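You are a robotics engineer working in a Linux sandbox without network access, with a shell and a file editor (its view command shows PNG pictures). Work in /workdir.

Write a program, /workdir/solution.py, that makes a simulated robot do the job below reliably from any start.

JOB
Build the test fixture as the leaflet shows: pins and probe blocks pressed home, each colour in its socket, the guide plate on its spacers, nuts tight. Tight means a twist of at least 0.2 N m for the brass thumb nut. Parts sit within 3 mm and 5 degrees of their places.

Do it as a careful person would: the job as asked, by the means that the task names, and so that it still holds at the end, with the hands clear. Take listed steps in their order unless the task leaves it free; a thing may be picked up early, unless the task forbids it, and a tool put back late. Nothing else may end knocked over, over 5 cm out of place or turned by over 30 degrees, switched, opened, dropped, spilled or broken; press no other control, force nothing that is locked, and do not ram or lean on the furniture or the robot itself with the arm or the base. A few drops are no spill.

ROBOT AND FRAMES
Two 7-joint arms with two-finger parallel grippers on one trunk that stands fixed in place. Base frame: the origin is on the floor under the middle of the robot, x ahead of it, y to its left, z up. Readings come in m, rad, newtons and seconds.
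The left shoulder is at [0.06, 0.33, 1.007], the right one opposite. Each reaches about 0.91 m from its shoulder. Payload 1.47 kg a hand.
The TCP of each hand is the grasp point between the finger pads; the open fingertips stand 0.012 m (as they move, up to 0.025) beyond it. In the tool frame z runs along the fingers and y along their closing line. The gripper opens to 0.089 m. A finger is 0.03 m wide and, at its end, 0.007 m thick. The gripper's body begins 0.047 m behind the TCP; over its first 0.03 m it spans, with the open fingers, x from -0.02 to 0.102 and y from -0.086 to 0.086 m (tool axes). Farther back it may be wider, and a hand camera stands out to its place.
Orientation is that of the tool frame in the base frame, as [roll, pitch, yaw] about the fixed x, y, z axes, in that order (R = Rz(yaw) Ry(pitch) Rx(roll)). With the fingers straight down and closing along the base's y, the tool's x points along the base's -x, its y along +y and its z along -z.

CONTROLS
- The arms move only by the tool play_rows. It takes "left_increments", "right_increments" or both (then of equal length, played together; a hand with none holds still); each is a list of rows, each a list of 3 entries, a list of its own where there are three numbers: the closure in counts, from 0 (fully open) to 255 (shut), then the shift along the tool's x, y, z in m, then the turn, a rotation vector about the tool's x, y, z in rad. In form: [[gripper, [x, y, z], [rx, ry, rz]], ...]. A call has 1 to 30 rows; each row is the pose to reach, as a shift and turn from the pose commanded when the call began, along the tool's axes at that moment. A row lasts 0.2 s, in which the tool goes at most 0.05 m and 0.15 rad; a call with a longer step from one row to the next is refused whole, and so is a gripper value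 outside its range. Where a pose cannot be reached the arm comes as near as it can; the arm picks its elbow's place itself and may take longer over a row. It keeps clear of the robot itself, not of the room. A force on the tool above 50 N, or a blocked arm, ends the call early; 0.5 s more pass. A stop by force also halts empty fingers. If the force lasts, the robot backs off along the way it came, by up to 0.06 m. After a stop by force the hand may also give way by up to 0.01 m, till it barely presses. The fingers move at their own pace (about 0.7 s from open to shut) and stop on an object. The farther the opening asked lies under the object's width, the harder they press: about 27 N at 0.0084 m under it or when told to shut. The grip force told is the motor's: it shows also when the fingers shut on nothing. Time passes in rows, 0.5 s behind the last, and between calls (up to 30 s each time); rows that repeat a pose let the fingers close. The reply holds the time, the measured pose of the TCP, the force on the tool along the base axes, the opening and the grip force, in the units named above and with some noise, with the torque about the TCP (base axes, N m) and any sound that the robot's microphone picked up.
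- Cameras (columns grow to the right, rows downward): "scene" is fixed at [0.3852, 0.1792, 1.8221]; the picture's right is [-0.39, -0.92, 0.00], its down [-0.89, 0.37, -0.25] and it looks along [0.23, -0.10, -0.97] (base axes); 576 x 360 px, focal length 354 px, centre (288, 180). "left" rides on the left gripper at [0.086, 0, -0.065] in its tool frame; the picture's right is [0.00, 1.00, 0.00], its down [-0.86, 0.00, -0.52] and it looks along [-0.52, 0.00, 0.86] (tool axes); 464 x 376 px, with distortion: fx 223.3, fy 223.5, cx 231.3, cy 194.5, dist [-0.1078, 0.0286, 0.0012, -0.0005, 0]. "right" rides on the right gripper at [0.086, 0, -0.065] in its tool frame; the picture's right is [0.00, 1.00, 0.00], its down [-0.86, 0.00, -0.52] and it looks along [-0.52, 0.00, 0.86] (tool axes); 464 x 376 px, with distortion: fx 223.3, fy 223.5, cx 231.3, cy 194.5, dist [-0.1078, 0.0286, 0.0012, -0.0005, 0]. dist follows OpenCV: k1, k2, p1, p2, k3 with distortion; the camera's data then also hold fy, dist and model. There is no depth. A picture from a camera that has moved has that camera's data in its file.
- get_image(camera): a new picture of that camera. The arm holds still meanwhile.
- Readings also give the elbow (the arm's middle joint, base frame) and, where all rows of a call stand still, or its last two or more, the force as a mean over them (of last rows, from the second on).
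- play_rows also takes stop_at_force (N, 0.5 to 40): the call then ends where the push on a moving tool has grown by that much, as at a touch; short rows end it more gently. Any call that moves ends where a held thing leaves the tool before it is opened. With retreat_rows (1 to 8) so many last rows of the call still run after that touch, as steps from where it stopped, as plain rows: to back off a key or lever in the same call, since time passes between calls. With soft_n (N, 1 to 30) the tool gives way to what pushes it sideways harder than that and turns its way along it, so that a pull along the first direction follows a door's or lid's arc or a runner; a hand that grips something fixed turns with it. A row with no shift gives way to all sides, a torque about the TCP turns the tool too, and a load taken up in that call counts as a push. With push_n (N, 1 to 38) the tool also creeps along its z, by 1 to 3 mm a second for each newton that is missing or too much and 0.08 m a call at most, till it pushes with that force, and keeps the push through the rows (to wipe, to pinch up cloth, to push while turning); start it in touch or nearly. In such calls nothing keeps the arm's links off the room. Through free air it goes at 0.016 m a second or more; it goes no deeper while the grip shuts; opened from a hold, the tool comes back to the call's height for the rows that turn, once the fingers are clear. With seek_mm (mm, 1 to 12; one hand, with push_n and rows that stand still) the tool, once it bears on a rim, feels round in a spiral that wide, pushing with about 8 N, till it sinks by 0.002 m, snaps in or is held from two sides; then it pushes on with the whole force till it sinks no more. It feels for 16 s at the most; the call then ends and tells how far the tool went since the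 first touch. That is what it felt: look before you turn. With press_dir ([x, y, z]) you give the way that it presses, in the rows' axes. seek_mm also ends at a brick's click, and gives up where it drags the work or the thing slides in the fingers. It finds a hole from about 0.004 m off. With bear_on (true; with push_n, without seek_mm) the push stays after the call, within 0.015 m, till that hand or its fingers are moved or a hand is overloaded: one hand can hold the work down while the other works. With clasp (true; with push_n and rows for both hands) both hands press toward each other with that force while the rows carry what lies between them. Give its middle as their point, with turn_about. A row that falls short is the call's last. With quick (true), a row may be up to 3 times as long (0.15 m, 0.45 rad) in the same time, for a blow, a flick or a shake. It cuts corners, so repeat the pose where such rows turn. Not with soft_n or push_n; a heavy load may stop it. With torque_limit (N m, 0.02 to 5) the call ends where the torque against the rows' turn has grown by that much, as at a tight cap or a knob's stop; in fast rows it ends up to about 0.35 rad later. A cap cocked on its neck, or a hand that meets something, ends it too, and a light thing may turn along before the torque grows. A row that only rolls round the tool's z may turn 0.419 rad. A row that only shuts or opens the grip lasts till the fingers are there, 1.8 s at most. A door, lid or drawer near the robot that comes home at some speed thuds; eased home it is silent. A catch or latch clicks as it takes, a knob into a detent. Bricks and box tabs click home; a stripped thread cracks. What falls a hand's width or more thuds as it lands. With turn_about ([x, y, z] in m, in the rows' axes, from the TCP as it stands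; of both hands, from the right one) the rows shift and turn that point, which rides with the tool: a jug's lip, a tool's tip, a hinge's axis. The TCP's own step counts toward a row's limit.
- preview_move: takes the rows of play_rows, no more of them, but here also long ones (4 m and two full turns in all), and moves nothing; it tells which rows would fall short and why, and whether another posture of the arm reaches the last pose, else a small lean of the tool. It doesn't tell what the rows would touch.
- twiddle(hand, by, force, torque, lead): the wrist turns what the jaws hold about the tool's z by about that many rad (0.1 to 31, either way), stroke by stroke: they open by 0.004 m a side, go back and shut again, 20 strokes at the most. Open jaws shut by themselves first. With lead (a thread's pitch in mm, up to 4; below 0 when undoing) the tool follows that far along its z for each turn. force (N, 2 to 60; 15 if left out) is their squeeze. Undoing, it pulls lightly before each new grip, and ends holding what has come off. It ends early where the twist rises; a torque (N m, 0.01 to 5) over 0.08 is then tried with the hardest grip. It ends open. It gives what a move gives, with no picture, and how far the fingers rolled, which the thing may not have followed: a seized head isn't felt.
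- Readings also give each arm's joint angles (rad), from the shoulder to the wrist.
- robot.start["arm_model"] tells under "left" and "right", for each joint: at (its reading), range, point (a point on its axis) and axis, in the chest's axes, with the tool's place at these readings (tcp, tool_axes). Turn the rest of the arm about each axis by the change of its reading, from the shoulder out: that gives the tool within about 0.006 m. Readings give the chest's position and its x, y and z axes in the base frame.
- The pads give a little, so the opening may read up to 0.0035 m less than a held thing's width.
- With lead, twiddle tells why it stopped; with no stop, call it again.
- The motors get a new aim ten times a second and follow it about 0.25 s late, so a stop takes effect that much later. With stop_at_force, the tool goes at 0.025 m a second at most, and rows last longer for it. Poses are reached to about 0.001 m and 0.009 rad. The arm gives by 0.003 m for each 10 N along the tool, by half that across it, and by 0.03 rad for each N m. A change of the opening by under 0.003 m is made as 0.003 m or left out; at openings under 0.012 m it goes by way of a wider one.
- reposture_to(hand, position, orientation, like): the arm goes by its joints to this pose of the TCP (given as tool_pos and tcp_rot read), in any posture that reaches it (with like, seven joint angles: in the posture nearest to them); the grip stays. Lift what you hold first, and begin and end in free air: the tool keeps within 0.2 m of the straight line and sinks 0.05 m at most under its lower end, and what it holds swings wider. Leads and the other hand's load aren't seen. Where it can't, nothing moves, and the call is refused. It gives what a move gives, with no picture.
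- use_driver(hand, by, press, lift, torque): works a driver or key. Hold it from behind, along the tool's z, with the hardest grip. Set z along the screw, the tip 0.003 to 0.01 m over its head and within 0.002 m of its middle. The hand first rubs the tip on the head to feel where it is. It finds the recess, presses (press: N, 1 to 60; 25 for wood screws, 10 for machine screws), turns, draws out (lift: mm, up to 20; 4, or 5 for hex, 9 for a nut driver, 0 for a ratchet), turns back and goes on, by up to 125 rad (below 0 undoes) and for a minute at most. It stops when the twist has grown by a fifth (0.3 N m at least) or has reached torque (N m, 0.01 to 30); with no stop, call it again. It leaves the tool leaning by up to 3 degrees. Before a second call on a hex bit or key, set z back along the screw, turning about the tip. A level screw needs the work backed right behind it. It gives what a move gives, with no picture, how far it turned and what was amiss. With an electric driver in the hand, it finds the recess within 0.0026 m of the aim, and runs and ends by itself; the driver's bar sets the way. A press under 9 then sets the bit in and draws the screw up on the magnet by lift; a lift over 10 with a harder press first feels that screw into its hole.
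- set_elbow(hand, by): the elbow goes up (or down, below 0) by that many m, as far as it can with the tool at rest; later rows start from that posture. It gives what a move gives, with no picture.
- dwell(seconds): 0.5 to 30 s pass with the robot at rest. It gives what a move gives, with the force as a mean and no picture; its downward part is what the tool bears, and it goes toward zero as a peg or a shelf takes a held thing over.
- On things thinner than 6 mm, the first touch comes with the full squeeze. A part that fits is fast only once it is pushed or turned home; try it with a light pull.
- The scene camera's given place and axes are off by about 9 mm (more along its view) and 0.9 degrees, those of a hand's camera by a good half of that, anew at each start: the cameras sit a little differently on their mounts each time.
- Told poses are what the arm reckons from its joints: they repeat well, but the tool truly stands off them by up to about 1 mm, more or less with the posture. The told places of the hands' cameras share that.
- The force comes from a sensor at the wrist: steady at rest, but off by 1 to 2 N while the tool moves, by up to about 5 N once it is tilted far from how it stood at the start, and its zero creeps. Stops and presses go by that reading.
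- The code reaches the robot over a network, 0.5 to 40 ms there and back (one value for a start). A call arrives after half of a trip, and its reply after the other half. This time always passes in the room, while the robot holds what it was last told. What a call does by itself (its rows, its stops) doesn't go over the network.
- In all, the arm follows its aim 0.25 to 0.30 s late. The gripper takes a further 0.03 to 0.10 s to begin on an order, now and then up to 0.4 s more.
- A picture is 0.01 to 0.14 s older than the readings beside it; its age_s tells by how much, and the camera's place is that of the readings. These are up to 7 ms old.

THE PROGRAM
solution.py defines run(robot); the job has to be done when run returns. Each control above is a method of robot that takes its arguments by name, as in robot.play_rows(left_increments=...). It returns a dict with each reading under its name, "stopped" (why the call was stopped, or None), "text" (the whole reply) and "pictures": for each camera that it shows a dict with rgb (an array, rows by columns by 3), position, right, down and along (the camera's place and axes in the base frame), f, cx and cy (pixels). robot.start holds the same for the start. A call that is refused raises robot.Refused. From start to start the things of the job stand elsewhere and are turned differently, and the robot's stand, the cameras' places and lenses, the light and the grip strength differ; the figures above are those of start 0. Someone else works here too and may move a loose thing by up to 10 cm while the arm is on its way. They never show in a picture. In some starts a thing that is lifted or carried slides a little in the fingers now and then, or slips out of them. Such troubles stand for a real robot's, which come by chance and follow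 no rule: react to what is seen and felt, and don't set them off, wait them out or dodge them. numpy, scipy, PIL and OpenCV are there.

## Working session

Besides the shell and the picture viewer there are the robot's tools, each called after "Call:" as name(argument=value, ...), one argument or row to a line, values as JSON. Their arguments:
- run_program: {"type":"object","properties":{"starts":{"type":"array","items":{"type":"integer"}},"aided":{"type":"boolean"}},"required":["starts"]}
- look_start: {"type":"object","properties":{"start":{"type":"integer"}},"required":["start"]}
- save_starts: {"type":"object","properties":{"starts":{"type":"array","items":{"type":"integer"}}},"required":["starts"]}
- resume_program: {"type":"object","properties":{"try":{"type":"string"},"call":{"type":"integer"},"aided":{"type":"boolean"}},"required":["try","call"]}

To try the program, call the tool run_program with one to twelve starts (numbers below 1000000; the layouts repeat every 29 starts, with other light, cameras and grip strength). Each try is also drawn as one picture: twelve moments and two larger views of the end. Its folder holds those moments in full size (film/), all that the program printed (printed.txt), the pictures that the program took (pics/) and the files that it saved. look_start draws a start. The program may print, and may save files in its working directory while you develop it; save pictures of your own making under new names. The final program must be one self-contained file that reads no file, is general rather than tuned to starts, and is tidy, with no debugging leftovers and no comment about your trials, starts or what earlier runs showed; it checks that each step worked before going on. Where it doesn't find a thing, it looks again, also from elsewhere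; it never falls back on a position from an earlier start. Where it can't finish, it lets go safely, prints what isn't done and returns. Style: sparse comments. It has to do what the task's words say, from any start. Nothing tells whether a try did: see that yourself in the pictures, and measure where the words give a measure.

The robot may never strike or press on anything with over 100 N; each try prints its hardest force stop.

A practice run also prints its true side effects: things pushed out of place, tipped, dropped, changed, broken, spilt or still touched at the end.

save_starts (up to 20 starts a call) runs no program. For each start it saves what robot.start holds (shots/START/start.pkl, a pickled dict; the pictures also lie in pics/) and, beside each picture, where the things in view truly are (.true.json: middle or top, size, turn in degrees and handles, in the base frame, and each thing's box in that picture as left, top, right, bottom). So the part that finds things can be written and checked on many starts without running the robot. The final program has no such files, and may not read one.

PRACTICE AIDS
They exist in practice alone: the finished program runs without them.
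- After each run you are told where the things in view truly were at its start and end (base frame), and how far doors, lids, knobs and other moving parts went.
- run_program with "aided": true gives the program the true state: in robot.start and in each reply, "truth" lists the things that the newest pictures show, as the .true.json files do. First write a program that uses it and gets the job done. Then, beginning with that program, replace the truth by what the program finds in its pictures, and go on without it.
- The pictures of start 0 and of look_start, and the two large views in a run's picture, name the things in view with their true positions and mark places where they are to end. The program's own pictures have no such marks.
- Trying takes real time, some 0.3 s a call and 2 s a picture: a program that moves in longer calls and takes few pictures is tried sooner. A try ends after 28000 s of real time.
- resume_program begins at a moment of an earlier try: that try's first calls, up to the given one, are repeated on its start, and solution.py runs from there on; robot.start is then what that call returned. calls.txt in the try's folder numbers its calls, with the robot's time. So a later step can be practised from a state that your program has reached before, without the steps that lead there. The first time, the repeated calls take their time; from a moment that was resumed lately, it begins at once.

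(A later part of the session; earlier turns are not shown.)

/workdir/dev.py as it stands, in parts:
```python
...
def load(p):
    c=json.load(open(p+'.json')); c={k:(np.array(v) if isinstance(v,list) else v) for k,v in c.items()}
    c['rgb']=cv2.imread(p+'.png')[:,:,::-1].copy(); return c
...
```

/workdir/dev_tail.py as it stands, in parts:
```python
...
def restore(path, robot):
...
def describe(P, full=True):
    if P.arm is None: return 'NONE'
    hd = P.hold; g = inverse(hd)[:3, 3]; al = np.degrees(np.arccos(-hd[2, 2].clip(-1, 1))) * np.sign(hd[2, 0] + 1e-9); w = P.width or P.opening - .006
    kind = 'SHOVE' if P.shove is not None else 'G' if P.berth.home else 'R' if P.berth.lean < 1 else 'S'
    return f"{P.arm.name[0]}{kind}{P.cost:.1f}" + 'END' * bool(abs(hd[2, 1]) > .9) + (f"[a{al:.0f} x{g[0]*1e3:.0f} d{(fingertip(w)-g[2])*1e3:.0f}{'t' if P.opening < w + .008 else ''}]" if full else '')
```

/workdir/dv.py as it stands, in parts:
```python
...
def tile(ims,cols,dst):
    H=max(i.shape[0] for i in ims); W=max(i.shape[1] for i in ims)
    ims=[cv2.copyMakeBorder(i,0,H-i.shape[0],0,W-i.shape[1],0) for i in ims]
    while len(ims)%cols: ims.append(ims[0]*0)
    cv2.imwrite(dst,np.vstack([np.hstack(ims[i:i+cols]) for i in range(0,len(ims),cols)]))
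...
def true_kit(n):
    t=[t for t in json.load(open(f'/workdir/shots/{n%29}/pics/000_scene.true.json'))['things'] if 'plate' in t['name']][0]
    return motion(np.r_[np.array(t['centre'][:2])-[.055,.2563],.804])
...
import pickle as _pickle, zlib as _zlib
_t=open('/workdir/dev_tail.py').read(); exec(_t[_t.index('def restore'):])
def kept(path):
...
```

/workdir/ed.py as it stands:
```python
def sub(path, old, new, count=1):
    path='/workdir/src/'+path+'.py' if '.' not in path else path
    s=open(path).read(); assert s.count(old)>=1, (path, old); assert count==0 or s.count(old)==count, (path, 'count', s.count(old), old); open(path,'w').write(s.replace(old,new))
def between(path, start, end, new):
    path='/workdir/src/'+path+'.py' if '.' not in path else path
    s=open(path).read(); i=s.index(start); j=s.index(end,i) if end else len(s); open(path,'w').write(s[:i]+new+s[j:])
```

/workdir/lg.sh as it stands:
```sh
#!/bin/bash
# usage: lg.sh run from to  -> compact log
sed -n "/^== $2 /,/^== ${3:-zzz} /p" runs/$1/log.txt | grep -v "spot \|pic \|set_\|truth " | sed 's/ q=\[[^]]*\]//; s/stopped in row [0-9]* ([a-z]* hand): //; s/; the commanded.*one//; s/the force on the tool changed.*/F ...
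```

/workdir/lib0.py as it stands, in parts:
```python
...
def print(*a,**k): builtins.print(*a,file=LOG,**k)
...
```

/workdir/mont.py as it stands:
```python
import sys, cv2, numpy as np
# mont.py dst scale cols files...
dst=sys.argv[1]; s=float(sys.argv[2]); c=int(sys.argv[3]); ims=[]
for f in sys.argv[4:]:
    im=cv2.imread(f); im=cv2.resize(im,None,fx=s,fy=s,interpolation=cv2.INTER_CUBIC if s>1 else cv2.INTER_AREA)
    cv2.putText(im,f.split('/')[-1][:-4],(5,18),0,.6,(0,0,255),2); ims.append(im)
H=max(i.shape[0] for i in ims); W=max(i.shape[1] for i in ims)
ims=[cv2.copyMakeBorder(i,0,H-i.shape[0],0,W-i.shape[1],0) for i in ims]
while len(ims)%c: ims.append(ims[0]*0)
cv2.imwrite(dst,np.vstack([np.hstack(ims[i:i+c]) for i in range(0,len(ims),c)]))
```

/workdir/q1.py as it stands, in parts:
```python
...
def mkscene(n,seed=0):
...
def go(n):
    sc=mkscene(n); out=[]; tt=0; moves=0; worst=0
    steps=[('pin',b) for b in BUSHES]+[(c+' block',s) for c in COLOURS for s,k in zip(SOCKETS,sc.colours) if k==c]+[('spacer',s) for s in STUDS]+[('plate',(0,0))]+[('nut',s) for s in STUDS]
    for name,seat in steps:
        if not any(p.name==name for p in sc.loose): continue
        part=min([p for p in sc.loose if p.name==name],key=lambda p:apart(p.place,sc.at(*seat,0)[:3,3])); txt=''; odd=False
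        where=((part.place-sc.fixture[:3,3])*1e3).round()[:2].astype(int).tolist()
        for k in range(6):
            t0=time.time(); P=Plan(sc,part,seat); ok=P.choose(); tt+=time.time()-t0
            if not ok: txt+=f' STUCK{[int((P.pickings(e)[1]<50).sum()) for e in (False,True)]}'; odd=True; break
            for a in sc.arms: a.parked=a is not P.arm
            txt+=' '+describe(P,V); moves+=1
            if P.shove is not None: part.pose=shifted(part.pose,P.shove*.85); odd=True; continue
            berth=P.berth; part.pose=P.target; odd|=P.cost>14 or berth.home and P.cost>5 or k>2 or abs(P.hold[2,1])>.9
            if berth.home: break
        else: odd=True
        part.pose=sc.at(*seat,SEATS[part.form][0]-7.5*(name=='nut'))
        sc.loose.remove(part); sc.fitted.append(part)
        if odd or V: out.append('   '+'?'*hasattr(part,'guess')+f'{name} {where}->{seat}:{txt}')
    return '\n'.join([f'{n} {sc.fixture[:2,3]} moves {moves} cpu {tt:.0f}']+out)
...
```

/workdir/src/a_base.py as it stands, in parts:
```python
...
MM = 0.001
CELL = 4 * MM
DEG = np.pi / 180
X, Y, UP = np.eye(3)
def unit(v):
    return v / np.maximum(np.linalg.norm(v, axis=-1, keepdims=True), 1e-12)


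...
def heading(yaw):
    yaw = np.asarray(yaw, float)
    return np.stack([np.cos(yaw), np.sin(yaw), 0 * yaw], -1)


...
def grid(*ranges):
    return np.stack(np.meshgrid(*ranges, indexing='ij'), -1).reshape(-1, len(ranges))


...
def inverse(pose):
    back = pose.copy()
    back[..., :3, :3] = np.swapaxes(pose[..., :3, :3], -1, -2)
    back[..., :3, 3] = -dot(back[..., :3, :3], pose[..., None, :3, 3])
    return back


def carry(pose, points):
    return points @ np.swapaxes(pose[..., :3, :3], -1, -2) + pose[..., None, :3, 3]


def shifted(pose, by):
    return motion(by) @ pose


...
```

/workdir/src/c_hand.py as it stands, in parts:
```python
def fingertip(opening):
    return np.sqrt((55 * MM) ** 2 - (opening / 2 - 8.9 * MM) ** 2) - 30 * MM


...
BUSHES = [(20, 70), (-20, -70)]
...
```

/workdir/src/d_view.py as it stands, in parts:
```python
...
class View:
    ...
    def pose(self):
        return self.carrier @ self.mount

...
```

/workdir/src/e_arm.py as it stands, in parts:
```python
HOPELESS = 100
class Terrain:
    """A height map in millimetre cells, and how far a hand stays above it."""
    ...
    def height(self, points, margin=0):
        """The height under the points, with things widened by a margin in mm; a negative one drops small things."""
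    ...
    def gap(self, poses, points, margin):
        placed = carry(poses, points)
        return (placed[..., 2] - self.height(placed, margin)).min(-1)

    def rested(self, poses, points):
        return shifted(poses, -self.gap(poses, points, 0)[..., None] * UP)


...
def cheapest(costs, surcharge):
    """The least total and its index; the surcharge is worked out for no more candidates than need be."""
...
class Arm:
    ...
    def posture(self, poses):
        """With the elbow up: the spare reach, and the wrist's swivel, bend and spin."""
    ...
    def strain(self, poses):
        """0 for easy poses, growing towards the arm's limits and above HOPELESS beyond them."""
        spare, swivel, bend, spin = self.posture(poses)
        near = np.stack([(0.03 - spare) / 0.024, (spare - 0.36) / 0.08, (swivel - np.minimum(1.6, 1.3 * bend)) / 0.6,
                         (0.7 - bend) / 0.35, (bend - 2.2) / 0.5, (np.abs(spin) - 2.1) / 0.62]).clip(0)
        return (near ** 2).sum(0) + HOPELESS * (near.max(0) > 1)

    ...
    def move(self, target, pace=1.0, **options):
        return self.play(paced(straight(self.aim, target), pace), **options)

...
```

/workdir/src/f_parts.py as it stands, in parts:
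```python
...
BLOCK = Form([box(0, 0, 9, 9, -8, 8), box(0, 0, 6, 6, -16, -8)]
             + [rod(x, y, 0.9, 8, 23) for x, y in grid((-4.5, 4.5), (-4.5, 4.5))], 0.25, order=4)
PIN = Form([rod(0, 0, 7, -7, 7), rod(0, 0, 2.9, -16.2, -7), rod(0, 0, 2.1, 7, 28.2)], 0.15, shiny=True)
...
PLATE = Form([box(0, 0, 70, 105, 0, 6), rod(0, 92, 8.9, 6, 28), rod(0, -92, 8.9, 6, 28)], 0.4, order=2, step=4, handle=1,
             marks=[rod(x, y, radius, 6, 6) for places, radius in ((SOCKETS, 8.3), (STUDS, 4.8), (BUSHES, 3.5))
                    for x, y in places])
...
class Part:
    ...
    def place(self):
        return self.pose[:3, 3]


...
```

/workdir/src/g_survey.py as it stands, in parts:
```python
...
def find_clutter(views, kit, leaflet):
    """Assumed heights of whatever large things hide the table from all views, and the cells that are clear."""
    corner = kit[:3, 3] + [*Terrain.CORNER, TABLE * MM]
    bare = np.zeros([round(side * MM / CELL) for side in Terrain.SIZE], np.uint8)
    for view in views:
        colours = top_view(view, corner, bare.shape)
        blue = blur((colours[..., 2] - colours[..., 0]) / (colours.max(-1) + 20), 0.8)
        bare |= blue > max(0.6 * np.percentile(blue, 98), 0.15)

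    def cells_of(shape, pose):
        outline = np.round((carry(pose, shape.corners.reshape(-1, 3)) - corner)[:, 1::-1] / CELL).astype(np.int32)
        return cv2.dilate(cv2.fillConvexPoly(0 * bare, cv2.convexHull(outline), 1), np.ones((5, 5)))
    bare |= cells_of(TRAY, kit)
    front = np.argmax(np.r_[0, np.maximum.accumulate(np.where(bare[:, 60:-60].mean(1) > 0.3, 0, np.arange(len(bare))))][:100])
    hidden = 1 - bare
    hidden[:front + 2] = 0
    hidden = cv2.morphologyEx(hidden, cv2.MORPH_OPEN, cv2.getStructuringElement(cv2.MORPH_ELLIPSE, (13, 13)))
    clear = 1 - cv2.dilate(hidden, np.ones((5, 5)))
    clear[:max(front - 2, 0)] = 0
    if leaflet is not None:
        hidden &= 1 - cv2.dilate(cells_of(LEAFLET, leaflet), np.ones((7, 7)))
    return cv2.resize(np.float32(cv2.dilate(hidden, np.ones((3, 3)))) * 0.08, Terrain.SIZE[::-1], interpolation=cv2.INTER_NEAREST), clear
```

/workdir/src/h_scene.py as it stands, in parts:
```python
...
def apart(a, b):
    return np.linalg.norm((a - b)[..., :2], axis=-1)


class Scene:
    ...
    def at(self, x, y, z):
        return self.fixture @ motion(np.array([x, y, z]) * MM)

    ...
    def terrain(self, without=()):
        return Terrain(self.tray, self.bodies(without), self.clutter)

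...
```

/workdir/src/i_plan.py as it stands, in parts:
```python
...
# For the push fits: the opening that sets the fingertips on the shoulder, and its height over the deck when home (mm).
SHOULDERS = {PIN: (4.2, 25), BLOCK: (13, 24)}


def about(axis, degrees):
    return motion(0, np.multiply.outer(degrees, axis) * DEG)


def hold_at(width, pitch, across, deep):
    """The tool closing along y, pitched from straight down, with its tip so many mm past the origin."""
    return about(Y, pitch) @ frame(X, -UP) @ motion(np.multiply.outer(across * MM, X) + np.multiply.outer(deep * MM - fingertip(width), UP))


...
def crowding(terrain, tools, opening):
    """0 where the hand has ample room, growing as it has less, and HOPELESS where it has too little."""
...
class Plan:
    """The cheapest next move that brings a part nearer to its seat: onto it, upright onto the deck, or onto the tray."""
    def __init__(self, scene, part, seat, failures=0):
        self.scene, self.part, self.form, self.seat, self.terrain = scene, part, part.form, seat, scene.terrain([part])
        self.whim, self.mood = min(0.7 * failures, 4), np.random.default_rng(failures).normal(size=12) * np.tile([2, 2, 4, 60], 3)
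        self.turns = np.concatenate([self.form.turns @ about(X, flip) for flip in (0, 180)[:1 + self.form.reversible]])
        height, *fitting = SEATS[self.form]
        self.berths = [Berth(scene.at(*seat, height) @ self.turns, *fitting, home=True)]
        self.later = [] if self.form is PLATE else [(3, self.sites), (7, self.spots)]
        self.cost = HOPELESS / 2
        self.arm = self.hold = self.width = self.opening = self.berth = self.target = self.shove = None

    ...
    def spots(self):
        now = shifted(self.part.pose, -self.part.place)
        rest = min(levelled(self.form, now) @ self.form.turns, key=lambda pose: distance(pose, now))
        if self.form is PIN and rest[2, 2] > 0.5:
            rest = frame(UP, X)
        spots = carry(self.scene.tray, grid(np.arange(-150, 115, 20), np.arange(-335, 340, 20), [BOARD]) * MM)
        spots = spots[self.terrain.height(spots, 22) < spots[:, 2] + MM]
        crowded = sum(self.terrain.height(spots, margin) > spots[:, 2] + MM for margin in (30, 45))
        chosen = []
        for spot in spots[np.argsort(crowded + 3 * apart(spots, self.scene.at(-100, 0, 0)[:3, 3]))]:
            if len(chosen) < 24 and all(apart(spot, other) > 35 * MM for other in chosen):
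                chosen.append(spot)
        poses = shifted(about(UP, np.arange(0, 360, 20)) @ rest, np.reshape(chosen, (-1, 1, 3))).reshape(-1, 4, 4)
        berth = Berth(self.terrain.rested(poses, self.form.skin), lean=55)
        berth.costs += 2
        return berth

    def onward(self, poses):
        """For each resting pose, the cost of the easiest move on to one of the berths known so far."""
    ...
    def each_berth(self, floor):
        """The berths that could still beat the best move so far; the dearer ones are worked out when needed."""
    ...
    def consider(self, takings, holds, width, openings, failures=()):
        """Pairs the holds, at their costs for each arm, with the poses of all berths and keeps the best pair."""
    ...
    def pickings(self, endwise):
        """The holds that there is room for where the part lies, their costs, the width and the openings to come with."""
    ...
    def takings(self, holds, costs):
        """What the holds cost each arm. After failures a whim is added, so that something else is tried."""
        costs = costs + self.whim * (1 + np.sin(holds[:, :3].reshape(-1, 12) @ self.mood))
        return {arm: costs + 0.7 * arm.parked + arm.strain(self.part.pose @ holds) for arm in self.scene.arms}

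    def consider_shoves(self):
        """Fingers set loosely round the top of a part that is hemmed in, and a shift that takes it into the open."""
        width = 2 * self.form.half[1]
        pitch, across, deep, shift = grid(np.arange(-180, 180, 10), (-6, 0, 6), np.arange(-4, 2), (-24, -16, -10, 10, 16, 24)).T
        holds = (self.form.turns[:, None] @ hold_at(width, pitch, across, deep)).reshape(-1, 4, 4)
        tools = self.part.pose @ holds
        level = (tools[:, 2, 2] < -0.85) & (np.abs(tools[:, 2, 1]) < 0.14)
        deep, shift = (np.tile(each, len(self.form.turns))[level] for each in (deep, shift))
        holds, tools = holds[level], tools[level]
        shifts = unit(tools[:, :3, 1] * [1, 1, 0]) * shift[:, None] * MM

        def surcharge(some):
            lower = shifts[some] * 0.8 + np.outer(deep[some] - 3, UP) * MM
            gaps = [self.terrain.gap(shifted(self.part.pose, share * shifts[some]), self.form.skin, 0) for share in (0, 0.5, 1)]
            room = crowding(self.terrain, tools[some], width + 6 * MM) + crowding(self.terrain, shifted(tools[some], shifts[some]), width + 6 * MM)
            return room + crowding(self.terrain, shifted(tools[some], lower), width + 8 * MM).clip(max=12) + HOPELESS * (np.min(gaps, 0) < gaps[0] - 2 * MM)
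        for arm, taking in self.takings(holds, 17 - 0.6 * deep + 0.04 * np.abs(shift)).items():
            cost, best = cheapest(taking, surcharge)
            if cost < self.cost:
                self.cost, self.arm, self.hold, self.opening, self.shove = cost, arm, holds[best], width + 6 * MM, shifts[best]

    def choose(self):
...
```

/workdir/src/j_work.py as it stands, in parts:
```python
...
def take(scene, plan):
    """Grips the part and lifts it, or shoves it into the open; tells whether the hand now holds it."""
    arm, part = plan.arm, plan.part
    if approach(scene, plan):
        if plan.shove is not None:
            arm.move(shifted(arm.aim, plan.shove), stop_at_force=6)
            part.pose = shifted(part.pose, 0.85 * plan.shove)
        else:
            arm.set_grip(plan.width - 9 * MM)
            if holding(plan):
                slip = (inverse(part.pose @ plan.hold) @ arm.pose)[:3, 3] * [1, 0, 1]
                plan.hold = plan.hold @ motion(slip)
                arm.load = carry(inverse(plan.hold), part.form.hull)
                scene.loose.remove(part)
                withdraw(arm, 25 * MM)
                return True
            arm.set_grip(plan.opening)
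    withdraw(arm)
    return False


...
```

View /workdir/runs/031_start16/film.png

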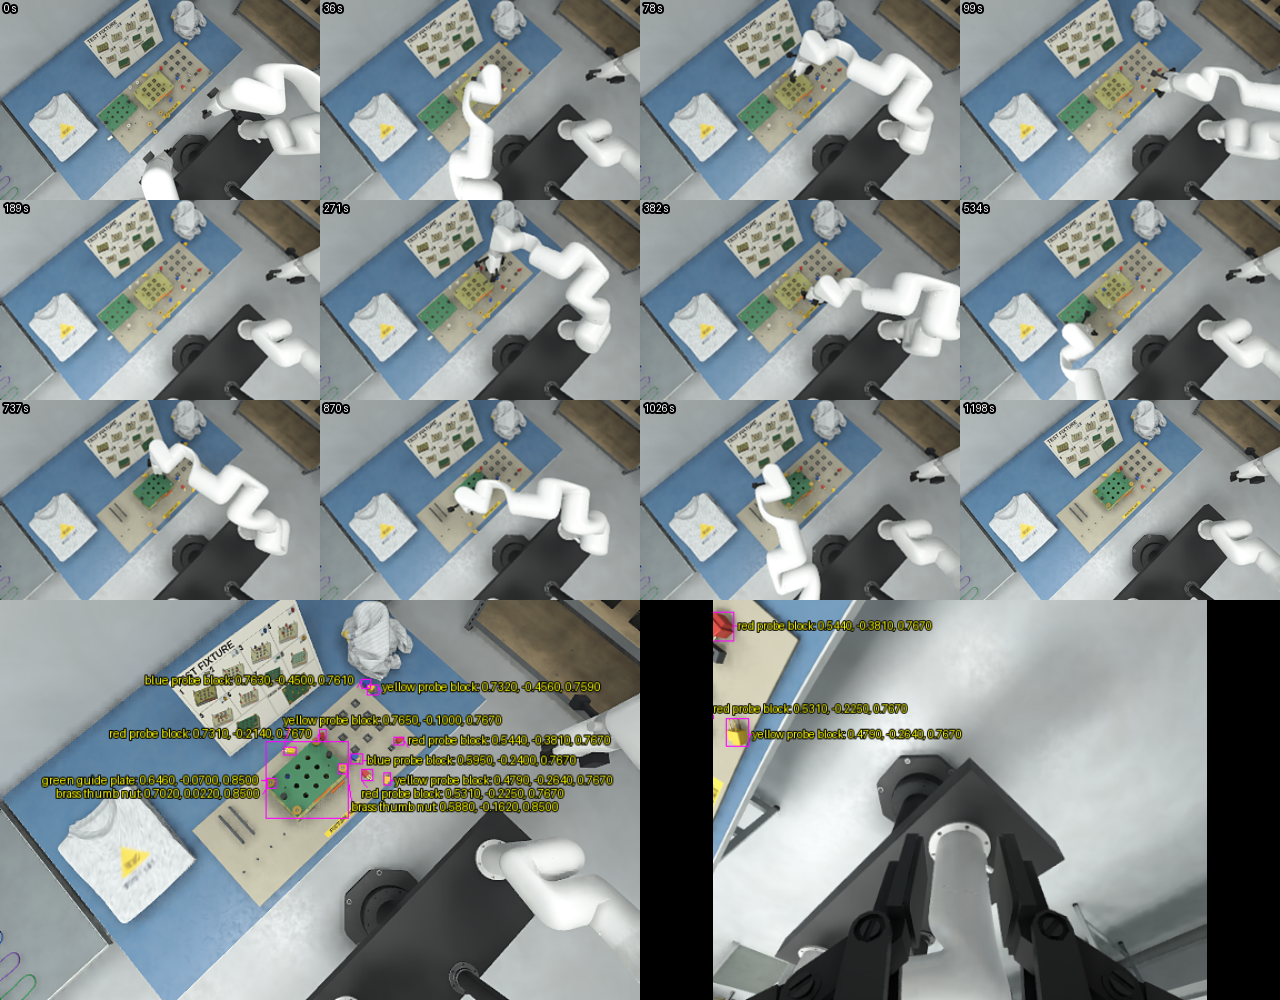

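```bash
cd /workdir && ./lg.sh 031_start16 0 | grep -v "seated?\|confirm\|fixture\|approach off" | tr -s ' ' | tr '\n' ';' | sed 's/;==/\n==/g' | cut -c1-900; echo; V=1 W=210 ./lg.sh 031_start16 11 | sed -n '/stance/,$p' | cut -c1-200 | head -44
```

```text
== 0 call 80 t=116 real=203; seen []; seen [('nut', [-129.0, 65.0, -37.0], 0.57)]; seen [('pin', [-82.0, -245.0, -38.0], 0.33)];>> plan pin [ -82. -245. -38.] rS4.8[a80 x-4 d3]; in hand [0.2 0.1 0.6] [ 0.1 -1.8 -0.3] 0.67; lowered 3.0; pressed -4.4; seen []; seen [('pin', [-163.0, -352.0, -39.0], 0.39)];>> plan pin [-163. -352. -39.] rS4.7[a90 x-8 d4]; in hand [ 0.2 0. -0.6] [1.3 0.9 0.1] 0.51; lowered 1.3; seen [('pin', [-20.0, -69.0, 25.0], 0.4), ('pin', [-17.0, -91.0, 8.0], 0.32)];>> plan pin [-20. -69. 25.] rG0.1[a5 x0 d7]; in hand [-0.3 -0. 0. ] [ 0.9 -0. 0. ] 0.57; lowered 2.7; pressed -1.4; shoulder 0.0 1
== 1 call 186 t=320 real=480; seen [('pin', [-16.0, -91.0, 9.0], 0.39)];>> plan pin [-16. -91. 9.] rG1.6[a50 x8 d4]; in hand [-0.3 -0.6 -0.6] [-0.5 -0. -0.1] 0.32; lowered 3.7; pressed -2.0; shoulder 1.4 1
== 2 call 221 t=378 real=583; seen [('blue block', [-114.0, -39.0, -36.0], 0.46)];>> plan blue block [-114. -39. -36.] rS7.9[a80 x-0 d-2t]; in hand [-0.1 -0. 0.1] [-1. 0.8 1.1] 0.39; lowered 0.5;>> plan blue block [ 19. -90. 16.] rG0.5[a0 x-0 d5]; in hand [-0.1 0.7 -0. ] [-0.2 -0.9 1.6] 0.36; lowered 8.8; pressed 0.1
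== 3 call 260 t=429 real=656; seen [('spacer', [109.0, 40.0, -30.0], 0.79), ('spacer', [119.0, 93.0, -30.0], 0.65)];>> plan spacer [109. 40. -30.] rG0.8[a15 x-8 d3]; seen [('spacer', [119.0, 93.0, -30.0], 0.69), ('spacer', [100.0, -3.0, -30.0], 0.82)];>> plan spacer [100. -3. -30.] rG1.4[a15 x-12 d-0]; in hand [-0.4 0. 0. ] [-0.2 -0.1 -0.1] 0.7; lowered 49.8; pressed -0.7
== 4 call 294 t=488 real=734; seen [('spacer', [119.0, 94.0, -30.0], 0.7)];>> plan spacer [119. 94. -30.] lG1.6[a15 x-4 d1]; in hand [0. 0.4 0. ] [-0.4 0.1 -0. ] 0.67; lowered -0.3
== 5 call 323 t=532 real=782; seen [('spacer', [-55.0, 259.0, -30.0], 0.66)];>> plan spacer [-55. 259. -30.] lG0.2[a10 x-0 d5]; in hand [-0.2 0.4 0. ] [ 0.8 -0.4 -0. ] 0.57; lowered 0.5
== 6 call 346 t=567 real=828; seen [('spacer', [-27.0, 395.0, -45.0], 0.75)];>> plan spacer [-27. 395. -45.] lG3.2[a-40 x-4 d-1]; in hand [-0.1 -0. 0.7] [ 0.8 -0.1 -0.2] 0.78; lowered 0.1
== 7 call 370 t=602 real=868; plate [ 54.9 256.1 -33.8] [ 0.001 -0. -3.141] 0.78 2773;>> plan plate [ 55. 256. -34.] lG0.1[a0 x4 d-8]; in hand [ 0.7 0.6 -0.2] [ 0.8 -1.2 0. ] 0.61; lowered 1.1
== 8 call 396 t=629 real=902; seen [('nut', [-129.0, 65.0, -37.0], 0.64), ('nut', [-175.0, 44.0, -38.0], 0.51)];>> plan nut [-129. 65. -37.] rG1.3[a-170 x-8 d5]; in hand [ 0.6 -0.3 0.1] [-2.1 -3.4 0. ] 0.65; revised 0.0 [ 0.7028 -0.1622 0.8577]; in hand [ 0.1 -0.1 0. ] [-0.2 -0.3 0. ] 0.62; lowered 2.0;>> stance right [0. 3.4 8.64]; turns 6.05 True
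== 9 call 454 t=759 real=1230; seen [('nut', [-175.0, 44.0, -38.0], 0.5)];>> plan nut [-175. 44. -38.] rG0.3[a0 x-0 d5]; in hand [0.1 0.2 0. ] [-2.3 -1.7 0. ] 0.57; lowered -0.0;>> stance right [0. 3.05 8.29]; turns 6.06 True
== 10 call 501 t=872 real=1529; seen [('nut', [-136.0, 163.0, -38.0], 0.64)];>> plan nut [-136. 163. -38.] rG0.3[a0 x-0 d5]; in hand [ 0.2 -0.3 0. ] [-2.2 -0. -0. ] 0.58; lowered 0.1;>> stance right [0. 3.4 8.55]; turns 6.09 True
== 11 call 547 t=977 real=1813; seen [('nut', [-192.0, 169.0, -45.0], 0.6)];>> plan nut [-192. 169. -45.] rG1.0[a-15 x8 d6]; in hand [-0.3 -0.6 -0. ] [ 0.7 -8.5 -0. ] 0.64; revised 0.5 [0.703 0.0218 0.8577]; in hand [0.1 0. 0. ] [ 0.2 0. -0. ] 0.71; lowered -0.1;>> stance left [6. 5.41 8.03]; turns 6.25 True
== end call 622 t=1193 real=2291;

>> stance left [6.   5.41 8.03]
  #573 t=1010 r play 18 p=[0.2311, -0.5019, 1.0573] op=0.0331 F=[-0.2, -0.6, -0.1]  
  #575 t=1012 r play 1 p=[0.2308, -0.5019, 1.058] op=0.0331 F=[-0.6, 0.3, -0.2]  
  #576 t=1013 r play 1 p=[0.2299, -0.4997, 1.0558] op=0.0331 F=[-0.3, 0.2, -0.2]  
  #577 t=1017 l play 17 p=[0.7014, 0.0244, 0.9223] op=0.0346 F=[0.5, -0.2, 0.1]  
  #578 t=1018 l play 1 p=[0.7015, 0.0246, 0.9225] op=0.0346 F=[0.6, -0.3, 0.2]  
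  #579 t=1019 l play 1 p=[0.7016, 0.0246, 0.9225] op=0.0346 F=[0.6, -0.3, 0.3]  
  #580 t=1019 l play 1 p=[0.7015, 0.0246, 0.9225] op=0.0346 F=[0.6, -0.1, 0.2]  
  #581 t=1020 l play 1 p=[0.7005, 0.0225, 0.9234] op=0.0346 F=[0.2, -0.1, 0.3]  
  #582 t=1021 l play 1 p=[0.7005, 0.0226, 0.9235] op=0.0346 F=[0.4, 0.0, 0.2]  
  #583 t=1022 l play 1 p=[0.7007, 0.0211, 0.9242] op=0.0346 F=[0.5, -0.1, 0.1]  
  #584 t=1023 l play 1 p=[0.7006, 0.0211, 0.924] op=0.0346 F=[0.5, 0.0, 0.0]  
   fixture [-0.8  1.7 -0. ] [ 0.  -0.   0.1] 0.54 697
  #586 t=1025 l play 2 p=[0.7024, 0.0183, 0.9051] op=0.0346 F=[0.3, -0.3, 0.7]  
  #587 t=1026 l play 1 p=[0.7026, 0.0187, 0.9047] op=0.0346 F=[0.4, -0.2, 0.1]  
  #588 t=1026 l play 1 p=[0.701, 0.0203, 0.903] op=0.0346 F=[0.5, 0.0, 0.2]  
  #589 t=1028 l play 2 stop_at_force=6 p=[0.7015, 0.0202, 0.8794] op=0.0346 F=[0.7, -0.1, 0.5]  
  #590 t=1030 l play 5 p=[0.7011, 0.0206, 0.8795] op=0.0247 F=[-1.2, 1.1, 0.7]  
  #591 t=1034 l play 19 torque_limit=0.13 p=[0.7025, 0.0239, 0.8789] op=0.0247 F=[-0.7, -0.4, 2.5]  
  #592 t=1040 l play 23 p=[0.7012, 0.0207, 0.8784] op=0.0262 F=[-1.5, 0.8, 0.9]  
  #593 t=1044 l play 19 torque_limit=0.13 p=[0.7025, 0.0238, 0.8781] op=0.0262 F=[-2.6, -0.9, 0.1]  
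  #594 t=1050 l play 23 p=[0.701, 0.0205, 0.8781] op=0.0262 F=[-1.6, 1.6, 1.1]  
  #595 t=1054 l play 19 torque_limit=0.13 p=[0.7026, 0.0238, 0.8774] op=0.0262 F=[-1.9, -1.3, 0.1]  
  #596 t=1060 l play 23 p=[0.7007, 0.0202, 0.8772] op=0.0247 F=[-1.4, 1.0, 1.1]  
  #597 t=1064 l play 19 torque_limit=0.13 p=[0.7026, 0.0243, 0.8765] op=0.0247 F=[-3.6, 2.2, 0.7]  
  #598 t=1071 l play 23 p=[0.7009, 0.0201, 0.8766] op=0.0262 F=[-1.6, 1.5, 0.8]  
  #599 t=1075 l play 19 torque_limit=0.13 p=[0.7027, 0.0242, 0.8757] op=0.0262 F=[0.1, 0.8, 0.0]  
  #600 t=1081 l play 23 p=[0.7008, 0.0202, 0.8764] op=0.0262 F=[-2.0, 1.7, 1.3]  
  #601 t=1085 l play 19 torque_limit=0.13 p=[0.7028, 0.024, 0.876] op=0.0262 F=[-4.0, 3.5, 0.3]  
  #602 t=1092 l play 23 p=[0.7006, 0.02, 0.8759] op=0.0247 F=[-2.5, 0.8, 2.4]  
  #603 t=1096 l play 19 torque_limit=0.13 p=[0.703, 0.0245, 0.8752] op=0.0247 F=[-3.1, 1.6, 0.3]  
  #604 t=1102 l play 23 p=[0.7014, 0.0204, 0.8749] op=0.0262 F=[-1.9, 1.7, 1.1]  
  #605 t=1106 l play 19 torque_limit=0.13 p=[0.7028, 0.0236, 0.8743] op=0.0262 F=[-2.4, -1.2, 0.1]  
  #606 t=1112 l play 23 p=[0.701, 0.02, 0.8749] op=0.0262 F=[-2.1, 1.4, 1.1]  
  #607 t=1116 l play 19 torque_limit=0.13 p=[0.7028, 0.0239, 0.8743] op=0.0262 F=[-1.9, 2.3, 0.4]  
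  #608 t=1122 l play 23 p=[0.7009, 0.02, 0.8741] op=0.0247 F=[-2.0, 1.3, 0.7]  
  #609 t=1127 l play 19 torque_limit=0.13 p=[0.7028, 0.0242, 0.8738] op=0.0247 F=[-4.4, 2.8, 0.5]  
  #610 t=1133 l play 23 p=[0.7009, 0.02, 0.8735] op=0.0262 F=[-2.3, 1.5, 1.0]  
  #611 t=1137 l play 19 torque_limit=0.13 p=[0.7028, 0.0236, 0.8726] op=0.0247 F=[-2.2, -0.9, 0.4]  
  #612 t=1143 l play 23 p=[0.7014, 0.0203, 0.8732] op=0.0262 F=[-2.6, 1.9, 1.5]  
  #613 t=1148 l play 19 torque_limit=0.13 p=[0.7028, 0.0233, 0.8723] op=0.0247 F=[-2.0, 0.3, 0.1]  
  #614 t=1154 l play 23 p=[0.7008, 0.0198, 0.8727] op=0.0262 F=[-3.9, 2.7, 1.1]  
  #615 t=1158 l play 19 torque_limit=0.13 p=[0.7027, 0.0231, 0.872] op=0.0247 F=[-1.9, -0.8, 0.0]  
  #616 t=1164 l play 23 p=[0.701, 0.0201, 0.8722] op=0.0262 F=[-1.8, 1.2, 0.7]  
```

```bash
cd /workdir && grep -h "twid" runs/031_start*/log.txt | sed 's/ q=\[[^]]*\]//' | cut -c1-210; for s in 10 13 16; do grep -h -B4 -A7 "pressed" runs/031_start$s/log.txt | grep "truth\|lowered\|pressed\|push_n" | sed 's/ q=\[[^]]*\]//; s/press_dir=\[[^]]*\] //; s/stopped in row.*two sides/SANK/' | tr -s ' '| cut -c1-130 | head -24; done
```

```text
  #395 t=651 r twid by=0.6 lead=1.25 torque=0.32 p=[0.6494, -0.1114, 0.8691] op=0.0401 F=[0.0, 0.4, -0.4]  
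  #398 t=667 r twid by=0.6 lead=1.25 torque=0.32 p=[0.6504, -0.1134, 0.8681] op=0.0379 F=[0.5, 0.7, 0.0] the twist at the wrist rose to the torque asked for 
  #445 t=775 r twid by=0.6 lead=1.25 torque=0.32 p=[0.5384, 0.0717, 0.8681] op=0.0389 F=[-0.1, 0.4, -0.6] the twist at the wrist rose to the torque asked for 
  #504 t=905 r twid by=0.6 lead=1.25 torque=0.32 p=[0.5368, -0.1106, 0.8681] op=0.0401 F=[0.5, 0.5, -0.5] the twist at the wrist rose to the torque asked for 
  #557 t=1025 l twid by=0.6 lead=1.25 torque=0.32 p=[0.6529, 0.0703, 0.8686] op=0.0401 F=[0.5, -0.4, 0.3] the twist at the wrist rose to the torque asked for 
  #452 t=757 r twid by=0.6 lead=1.25 torque=0.32 p=[0.7019, -0.1617, 0.8693] op=0.0395 F=[-0.4, -0.1, -0.3] the twist at the wrist rose to the torque asked for 
  #499 t=870 r twid by=0.6 lead=1.25 torque=0.32 p=[0.5885, 0.0236, 0.869] op=0.0395 F=[-0.3, 0.1, 0.0] the twist at the wrist rose to the torque asked for 
  #545 t=975 r twid by=0.6 lead=1.25 torque=0.32 p=[0.5882, -0.1616, 0.8691] op=0.0376 F=[-0.2, -0.3, -0.2] the twist at the wrist rose to the torque asked for 
  #620 t=1191 l twid by=0.6 lead=1.25 torque=0.32 p=[0.7029, 0.0231, 0.871] op=0.038 F=[0.0, 0.5, 0.2] the twist at the wrist rose to the torque asked for 
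 lowered 4.0
 #105 t=194 l play 3 push_n=6 seek_mm=3 p=[0.6161, 0.0701, 0.8351] op=0.0139 F=[-0.3, -0.2, 0.7] SANK; the commanded pose is now t
 pressed -0.9
 truth confirm [-0.2 1.2 0.1] tilt 1 vs 0
 lowered 8.2
 #216 t=340 r play 3 push_n=20 seek_mm=3 p=[0.6346, 0.0229, 0.8396] op=0.018 F=[0.4, 1.0, -0.1] SANK; the commanded pose is now th
 pressed 0.4
 truth confirm [-0.6 0.1 0.8] tilt 0 vs 0
 lowered 49.7
 #239 t=379 r play 3 push_n=5 seek_mm=3 p=[0.6545, -0.114, 0.8376] op=0.018 F=[-0.4, -0.1, 0.7] SANK; the commanded pose is now th
 pressed -1.1
 truth confirm [0.3 0.4 0.5] tilt 0 vs 0
 lowered 50.7
 #286 t=446 r play 3 push_n=5 seek_mm=3 p=[0.5406, -0.1089, 0.8366] op=0.0185 F=[-0.7, -0.1, 0.8] SANK; the commanded pose is now 
 pressed 0.1
 truth confirm [0.6 0.2 0.7] tilt 0 vs 0
 lowered 6.5
 #365 t=567 r play 3 push_n=5 seek_mm=3 p=[0.6468, -0.1127, 0.8761] op=0.0247 F=[-3.2, -0.5, 6.9] 
 pressed 0.1
 lowered 6.0
 #478 t=822 r play 3 push_n=5 seek_mm=3 p=[0.537, -0.1068, 0.8785] op=0.0247 F=[0.1, 0.4, -0.6] SANK; the commanded pose is now th
 pressed 0.7
 lowered 2.8
 #102 t=190 r play 3 push_n=6 seek_mm=3 p=[0.5311, -0.1585, 0.8379] op=0.014 F=[2.0, -0.5, 2.5] 
 pressed -2.3
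 truth confirm [-0.4 0.5 0. ] tilt 3 vs 0
 lowered 2.1
 #129 t=235 r play 3 push_n=6 seek_mm=3 p=[0.5646, 0.0003, 0.8431] op=0.014 F=[0.3, 0.5, -0.3] SANK; the commanded pose is now the
 pressed 0.1
 truth confirm [-1.3 -1.5 0.2] tilt 5 vs 0
 lowered 3.0
 #116 t=218 r play 3 push_n=6 seek_mm=3 p=[0.6349, -0.1699, 0.8301] op=0.0141 F=[-0.4, 0.9, 2.3] SANK; the commanded pose is now t
 pressed -4.4
 truth confirm [ 2.6 -11.9 -3.5] tilt 38 vs 0
 lowered 2.7
 #170 t=306 r play 3 push_n=6 seek_mm=3 p=[0.6647, 0.0019, 0.8432] op=0.0141 F=[-0.8, -0.5, -0.1] SANK; the commanded pose is now 
 pressed -1.4
 truth confirm [ 0.2 1.4 -0.6] tilt 2 vs 0
 lowered 3.7
 #206 t=362 r play 3 push_n=6 seek_mm=3 p=[0.6091, -0.1231, 0.8335] op=0.0141 F=[2.4, 0.3, 3.5] 
 pressed -2.0
 truth confirm [-0.7 1.1 -0.7] tilt 2 vs 0
 lowered 8.8
 #256 t=427 r play 3 push_n=20 seek_mm=3 p=[0.6855, -0.0272, 0.8403] op=0.0179 F=[0.1, 1.4, 1.4] SANK; the commanded pose is now t
 pressed 0.1
 truth confirm [-1.2 0. -0.3] tilt 0 vs 0
 lowered 49.8
 #290 t=485 r play 3 push_n=5 seek_mm=3 p=[0.7054, -0.1661, 0.847] op=0.0179 F=[1.6, 0.5, 0.2] SANK; the commanded pose is now the
 pressed -0.7
 truth confirm [-1. 0.3 -0.5] tilt 0 vs 0
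```

```bash
cd /workdir && cat > q3.py <<'EOF'
from dv import *
import sys
sc=restore(sys.argv[1],None); at=sc.fixture[:2,3]+np.array(eval(sys.argv[2]))*MM
part=min(sc.loose,key=lambda p:apart(p.place,at)); print(part.name,(part.place-sc.fixture[:3,3])*1e3,part.pose[:3,2],sc.fixture[:3,3])
P=Plan(sc,part,eval(sys.argv[3]))
for e in (False,True):
    h,c,w,o=P.pickings(e); print(e,len(h),(c<50).sum(),[ (P.takings(h,c)[a]<50).sum() for a in sc.arms])
P.choose(); print(describe(P))
T=sc.terrain(); c=((part.place[:2]-T.origin)/MM).astype(int); H=T.heights[c[0]-110:c[0]+110,c[1]-110:c[1]+110][::-1,::-1]
cv2.imwrite('v/h.png',cv2.resize(cv2.applyColorMap(np.uint8(np.sqrt(((H-H.min())/.1).clip(0,1))*255),cv2.COLORMAP_JET),None,fx=1.7,fy=1.7,interpolation=0))
EOF
python3 q3.py runs/031_start13/snap_1.pkl "(96,-380)" "(-20,-70)"; cp v/h.png v/h1.png;  python3 q3.py data/snap0.pkl "(-2,-176)" "(20,70)"; python3 mont.py v/m.png 1 4 v/h1.png $(ls runs/031_start13/pics/*right.png | tail -1) v/h.png
```

```text
Traceback (most recent call last):
  File "/workdir/q3.py", line 4, in <module>
    part=min(sc.loose,key=lambda p:apart(p.place,at)); print(part.name,(part.place-sc.fixture[:3,3])*1e3,part.pose[:3,2],sc.fixture[:3,3])
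  File "/workdir/q3.py", line 4, in <lambda>
    part=min(sc.loose,key=lambda p:apart(p.place,at)); print(part.name,(part.place-sc.fixture[:3,3])*1e3,part.pose[:3,2],sc.fixture[:3,3])
                                   ~~~~~^^^^^^^^^^^^
  File "/workdir/src/h_scene.py", line 6, in apart
    return np.linalg.norm((a - b)[..., :2], axis=-1)
                           ~~^~~
ValueError: operands could not be broadcast together with shapes (3,) (2,) 
Traceback (most recent call last):
  File "/workdir/q3.py", line 4, in <module>
    part=min(sc.loose,key=lambda p:apart(p.place,at)); print(part.name,(part.place-sc.fixture[:3,3])*1e3,part.pose[:3,2],sc.fixture[:3,3])
  File "/workdir/q3.py", line 4, in <lambda>
    part=min(sc.loose,key=lambda p:apart(p.place,at)); print(part.name,(part.place-sc.fixture[:3,3])*1e3,part.pose[:3,2],sc.fixture[:3,3])
                                   ~~~~~^^^^^^^^^^^^
  File "/workdir/src/h_scene.py", line 6, in apart
    return np.linalg.norm((a - b)[..., :2], axis=-1)
                           ~~^~~
ValueError: operands could not be broadcast together with shapes (3,) (2,) 
```

View /workdir/v/m.png

```text
read_image /workdir/v/m.png failed: ret.returncode=1, ret.stderr=b'convert: the picture is 4472x1118 pixels; each side may be at most 4096\n'
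```

```bash
cd /workdir && sed -i 's/apart(p.place,at)/apart(p.place[:2],at)/' q3.py; python3 q3.py runs/031_start13/snap_1.pkl "(96,-380)" "(-20,-70)"; cp v/h.png v/h1.png;  python3 q3.py data/snap0.pkl "(-2,-176)" "(20,70)"; python3 mont.py v/m.png 1 4 v/h1.png $(ls runs/031_start13/pics/*right.png | tail -1) v/h.png
```

```text
pin [  95.92 -379.74  -44.46] [ 0.95  0.31 -0.  ] [ 0.55 -0.07  0.8 ]
False 0 0 [np.int64(0), np.int64(0)]
True 0 0 [np.int64(0), np.int64(0)]
NONE
pin [  -2.06 -175.84  -38.94] [-0.93  0.38 -0.  ] [0.69 0.03 0.81]
False 0 0 [np.int64(0), np.int64(0)]
True 0 0 [np.int64(0), np.int64(0)]
NONE
```

View /workdir/v/m.png

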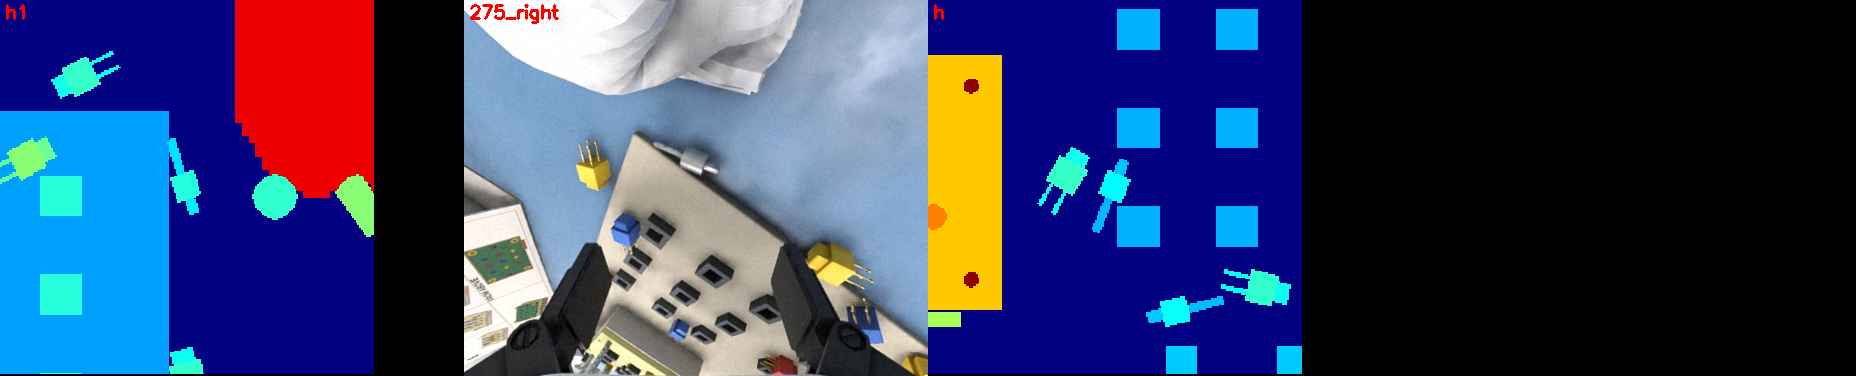

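```bash
cd /workdir && python3 - <<'EOF'
from ed import *
between('i_plan','    def consider_shoves','',  '''    def consider_rakes(self):
        """A sweep of the shut fingertips against the top of a part that is hemmed in, to push it into the open."""
        part, terrain, skin = self.part, self.terrain, carry(self.part.pose, self.form.skin)
        level = skin[:, 2].max() - 3 * MM
        crest = skin[skin[:, 2] > level]
        way, length = grid(np.arange(0, 360, 15) * DEG, np.array([14, 25, 38]) * MM).T
        ways, shifts = heading(way), heading(way) * length[:, None]
        gaps = np.array([terrain.gap(shifted(part.pose, share * shifts), self.form.skin, 1) for share in np.linspace(0, 1, 7)])
        ends = terrain.rested(shifted(part.pose, shifts), self.form.skin)
        gains = self.onward(ends).clip(max=22) + 40 * length + 20 * shifts[:, 0] + 1500 * (gaps[0] - gaps.min(0) - MM).clip(0)
        gains += sum(terrain.height(ends[:, :3, 3], margin) > level - 6 * MM for margin in (15, 22))
        yaw, pitch = grid(np.arange(0, 360, 15), np.arange(-45, 46, 15)).T
        tools = about(UP, yaw) @ hold_at(0, pitch, 0 * yaw, 0 * yaw)
        tips = carry(tools, grid((-15 * MM, 15 * MM), (-6.6 * MM, 6.6 * MM), [fingertip(0)]))
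        lowest = tips[..., 2:] < tips[..., 2:].min(1, keepdims=True) + MM
        middles = (tips * lowest).sum(1) / lowest.sum(1)
        back = ((tips - middles[:, None]) * lowest @ ways.T).max(1) - ((crest - crest.mean(0)) @ ways.T).min(0) + 5 * MM
        places = np.r_[crest.mean(0)[:2], level] - middles[:, None] - back[..., None] * ways
        starts = shifted(tools[:, None], places).reshape(-1, 4, 4)
        sweeps, whole_scene = np.tile(shifts + 5 * MM * ways, (len(tools), 1)), self.scene.terrain()

        def surcharge(some):
            room = [crowding(terrain, shifted(starts[some], share * sweeps[some]), 0) for share in (0.35, 0.7, 1)]
            return np.max(room, 0) + crowding(whole_scene, starts[some], 0)
        holds = inverse(part.pose) @ starts
        for arm, taking in self.takings(holds, (10 + gains + np.abs(pitch[:, None]) / 30).ravel()).items():
            taking += arm.strain(shifted(starts, sweeps))
            cost, best = cheapest(np.where(taking < self.cost, taking, HOPELESS), surcharge)
            if cost < self.cost:
                self.cost, self.arm, self.hold, self.opening, self.rake = cost, arm, holds[best], 0.0, sweeps[best]

    def choose(self, aside=False):
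        if aside:
            self.berths = [berth for berth in self.each_berth(0) if berth.lean == ASIDE_LEAN * DEG]
        for endwise, floor in ((False, 0), (True, 8 if self.form is BLOCK else 4))[:1 if self.form is PLATE else 2]:
            if floor < self.cost and self.berths:
                holds, costs, width, openings = self.pickings(endwise)
                if len(holds):
                    self.consider(self.takings(holds, costs + floor), holds, width, openings)
        if self.cost > 20 and self.form is not PLATE and not aside:
            list(self.each_berth(0))
            self.consider_rakes()
        return self.arm is not None
''')
sub('i_plan','self.target = self.shove = None','self.target = self.rake = None')
sub('i_plan','lean=55)','lean=ASIDE_LEAN)')
sub('i_plan','SHOULDERS = {PIN: (4.2, 25), BLOCK: (13, 24)}\n','SHOULDERS = {PIN: (4.2, 25), BLOCK: (13, 24)}\nASIDE_LEAN = 55\n')
sub('j_work','''        if plan.shove is not None:
            arm.move(shifted(arm.aim, plan.shove), stop_at_force=6)
            part.pose = shifted(part.pose, 0.85 * plan.shove)
''','''        if plan.rake is not None:
            start = arm.pose
            arm.move(shifted(arm.aim, plan.rake), stop_at_force=6)
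            part.pose = shifted(part.pose, 0.8 * (arm.pose - start)[:3, 3])
''')
sub('j_work','or shoves it into','or rakes it into')
sub('dev_tail.py',"'SHOVE' if P.shove","'RAKE' if P.rake")
sub('q1.py',"if P.shove is not None: part.pose=shifted(part.pose,P.shove*.85); odd=True; continue","if P.rake is not None: part.pose=P.terrain.rested(shifted(part.pose,P.rake-5*MM*unit(P.rake)),part.form.skin); txt+=str((P.rake[:2]*1e3).round()); odd=True; continue")
sub('g_survey',"    return cv2.resize(np.float32(cv2.dilate(hidden, np.ones((3, 3)))) * 0.08, Terrain.SIZE[::-1], interpolation=cv2.INTER_NEAREST), clear",
"""    heights = np.minimum(1.5 * CELL * cv2.distanceTransform(hidden, cv2.DIST_L2, 3), 0.08)
    return cv2.resize(heights, Terrain.SIZE[::-1], interpolation=cv2.INTER_NEAREST), clear""")
EOF
time python3 q3.py runs/031_start13/snap_1.pkl "(96,-380)" "(-20,-70)" | tail -1;  python3 q1.py 0
```

```text
rRAKE26.6END[a-81 x-25 d1t]
0 [0.69 0.03] moves 31 cpu 42
   pin [-2, -176]->(20, 70): rRAKE31.2[-19.   0.] rS4.8 rG0.3
   red block [122, 68]->(40, 0): STUCK[455, 50]
real	0m3.047s
user	0m2.588s
sys	0m0.283s
```

```bash
cd /workdir && cat > q4.py <<'EOF'
from q1 import *
for n in range(29):
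    K=true_kit(n); T=json.load(open(f'shots/{n}/pics/000_scene.true.json'))['things']
    far=[(t['name'].split()[0],((np.array(t['centre'])-K[:3,3])*1e3).round()[:2].astype(int).tolist()) for t in T if 'plate' not in t['name'] and t['centre'][0]>.765]
    if far: print(n,K[:2,3].round(3),' '.join(f'{a}{b}' for a,b in far))
sc=mkscene(0); part=min(sc.loose,key=lambda p:apart(p.place,sc.at(122,68,0)[:3,3])); print(part.pose[:3,2])
for built in (0,1):
    if built: sc.fitted=[Part('pin',sc.at(*b,18)) for b in BUSHES]+[Part('blue block',sc.at(*s,16)) for s in ((40,42),(40,-42),(0,0))]
    P=Plan(sc,part,(40,0))
    for e in (False,True):
        h,c,w,o=P.pickings(e); ok=c<50; tools=part.pose@h[ok]; a=sc.arms[0]; sp=np.array(a.posture(tools)); s=a.strain(tools); k=s.argmin()
        print(built,e,ok.sum(),s[k].round(1),sp[:,k],tools[k,:3,2],tools[k,:3,0])
    P.choose(); print(describe(P))
EOF
python3 q4.py
```

```text
0 [0.69 0.03] red[124, 65] yellow[113, -322]
2 [0.69 0.03] red[145, -171] tooling[121, -250]
6 [ 0.65 -0.07] red[128, -359] yellow[156, -23]
7 [ 0.69 -0.07] blue[120, -267] red[124, -225] red[81, -340] tooling[130, -14] tooling[115, -325]
11 [ 0.69 -0.12] blue[106, 111] yellow[99, -135] red[125, -7] red[90, -219]
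12 [ 0.65 -0.07] red[135, -96] yellow[158, -334]
15 [0.69 0.03] yellow[108, 94] red[130, -94]
18 [ 0.65 -0.02] red[144, -262] red[156, -115]
20 [ 0.69 -0.02] white[109, -42] blue[135, -5] tooling[143, -247]
21 [0.65 0.03] red[133, -316]
23 [ 0.65 -0.02] blue[154, -306] tooling[125, -10] tooling[137, -345]
24 [ 0.65 -0.12] blue[138, 26] blue[157, -255]
25 [ 0.69 -0.12] red[145, -281] red[133, -152]
26 [ 0.65 -0.02] blue[140, 117]
27 [ 0.69 -0.12] red[125, -4] blue[75, -357] red[162, -317]
28 [ 0.65 -0.17] blue[122, -99] tooling[130, -348]
[ 0.67 -0.74  0.  ]
0 False 462 1.0 [0.01 0.24 0.94 0.7 ] [ 0.23 -0.25 -0.94] [ 0.63 -0.7   0.34]
0 True 50 111.4 [-0.05  0.16  1.3   2.03] [ 0.13  0.12 -0.98] [-0.73 -0.66 -0.17]
lR16.4[a110 x-4 d-2t]
1 False 455 101.3 [0.   0.23 0.98 0.69] [ 0.23 -0.25 -0.94] [ 0.63 -0.7   0.34]
1 True 50 111.4 [-0.05  0.16  1.3   2.03] [ 0.13  0.12 -0.98] [-0.73 -0.66 -0.17]
NONE
```

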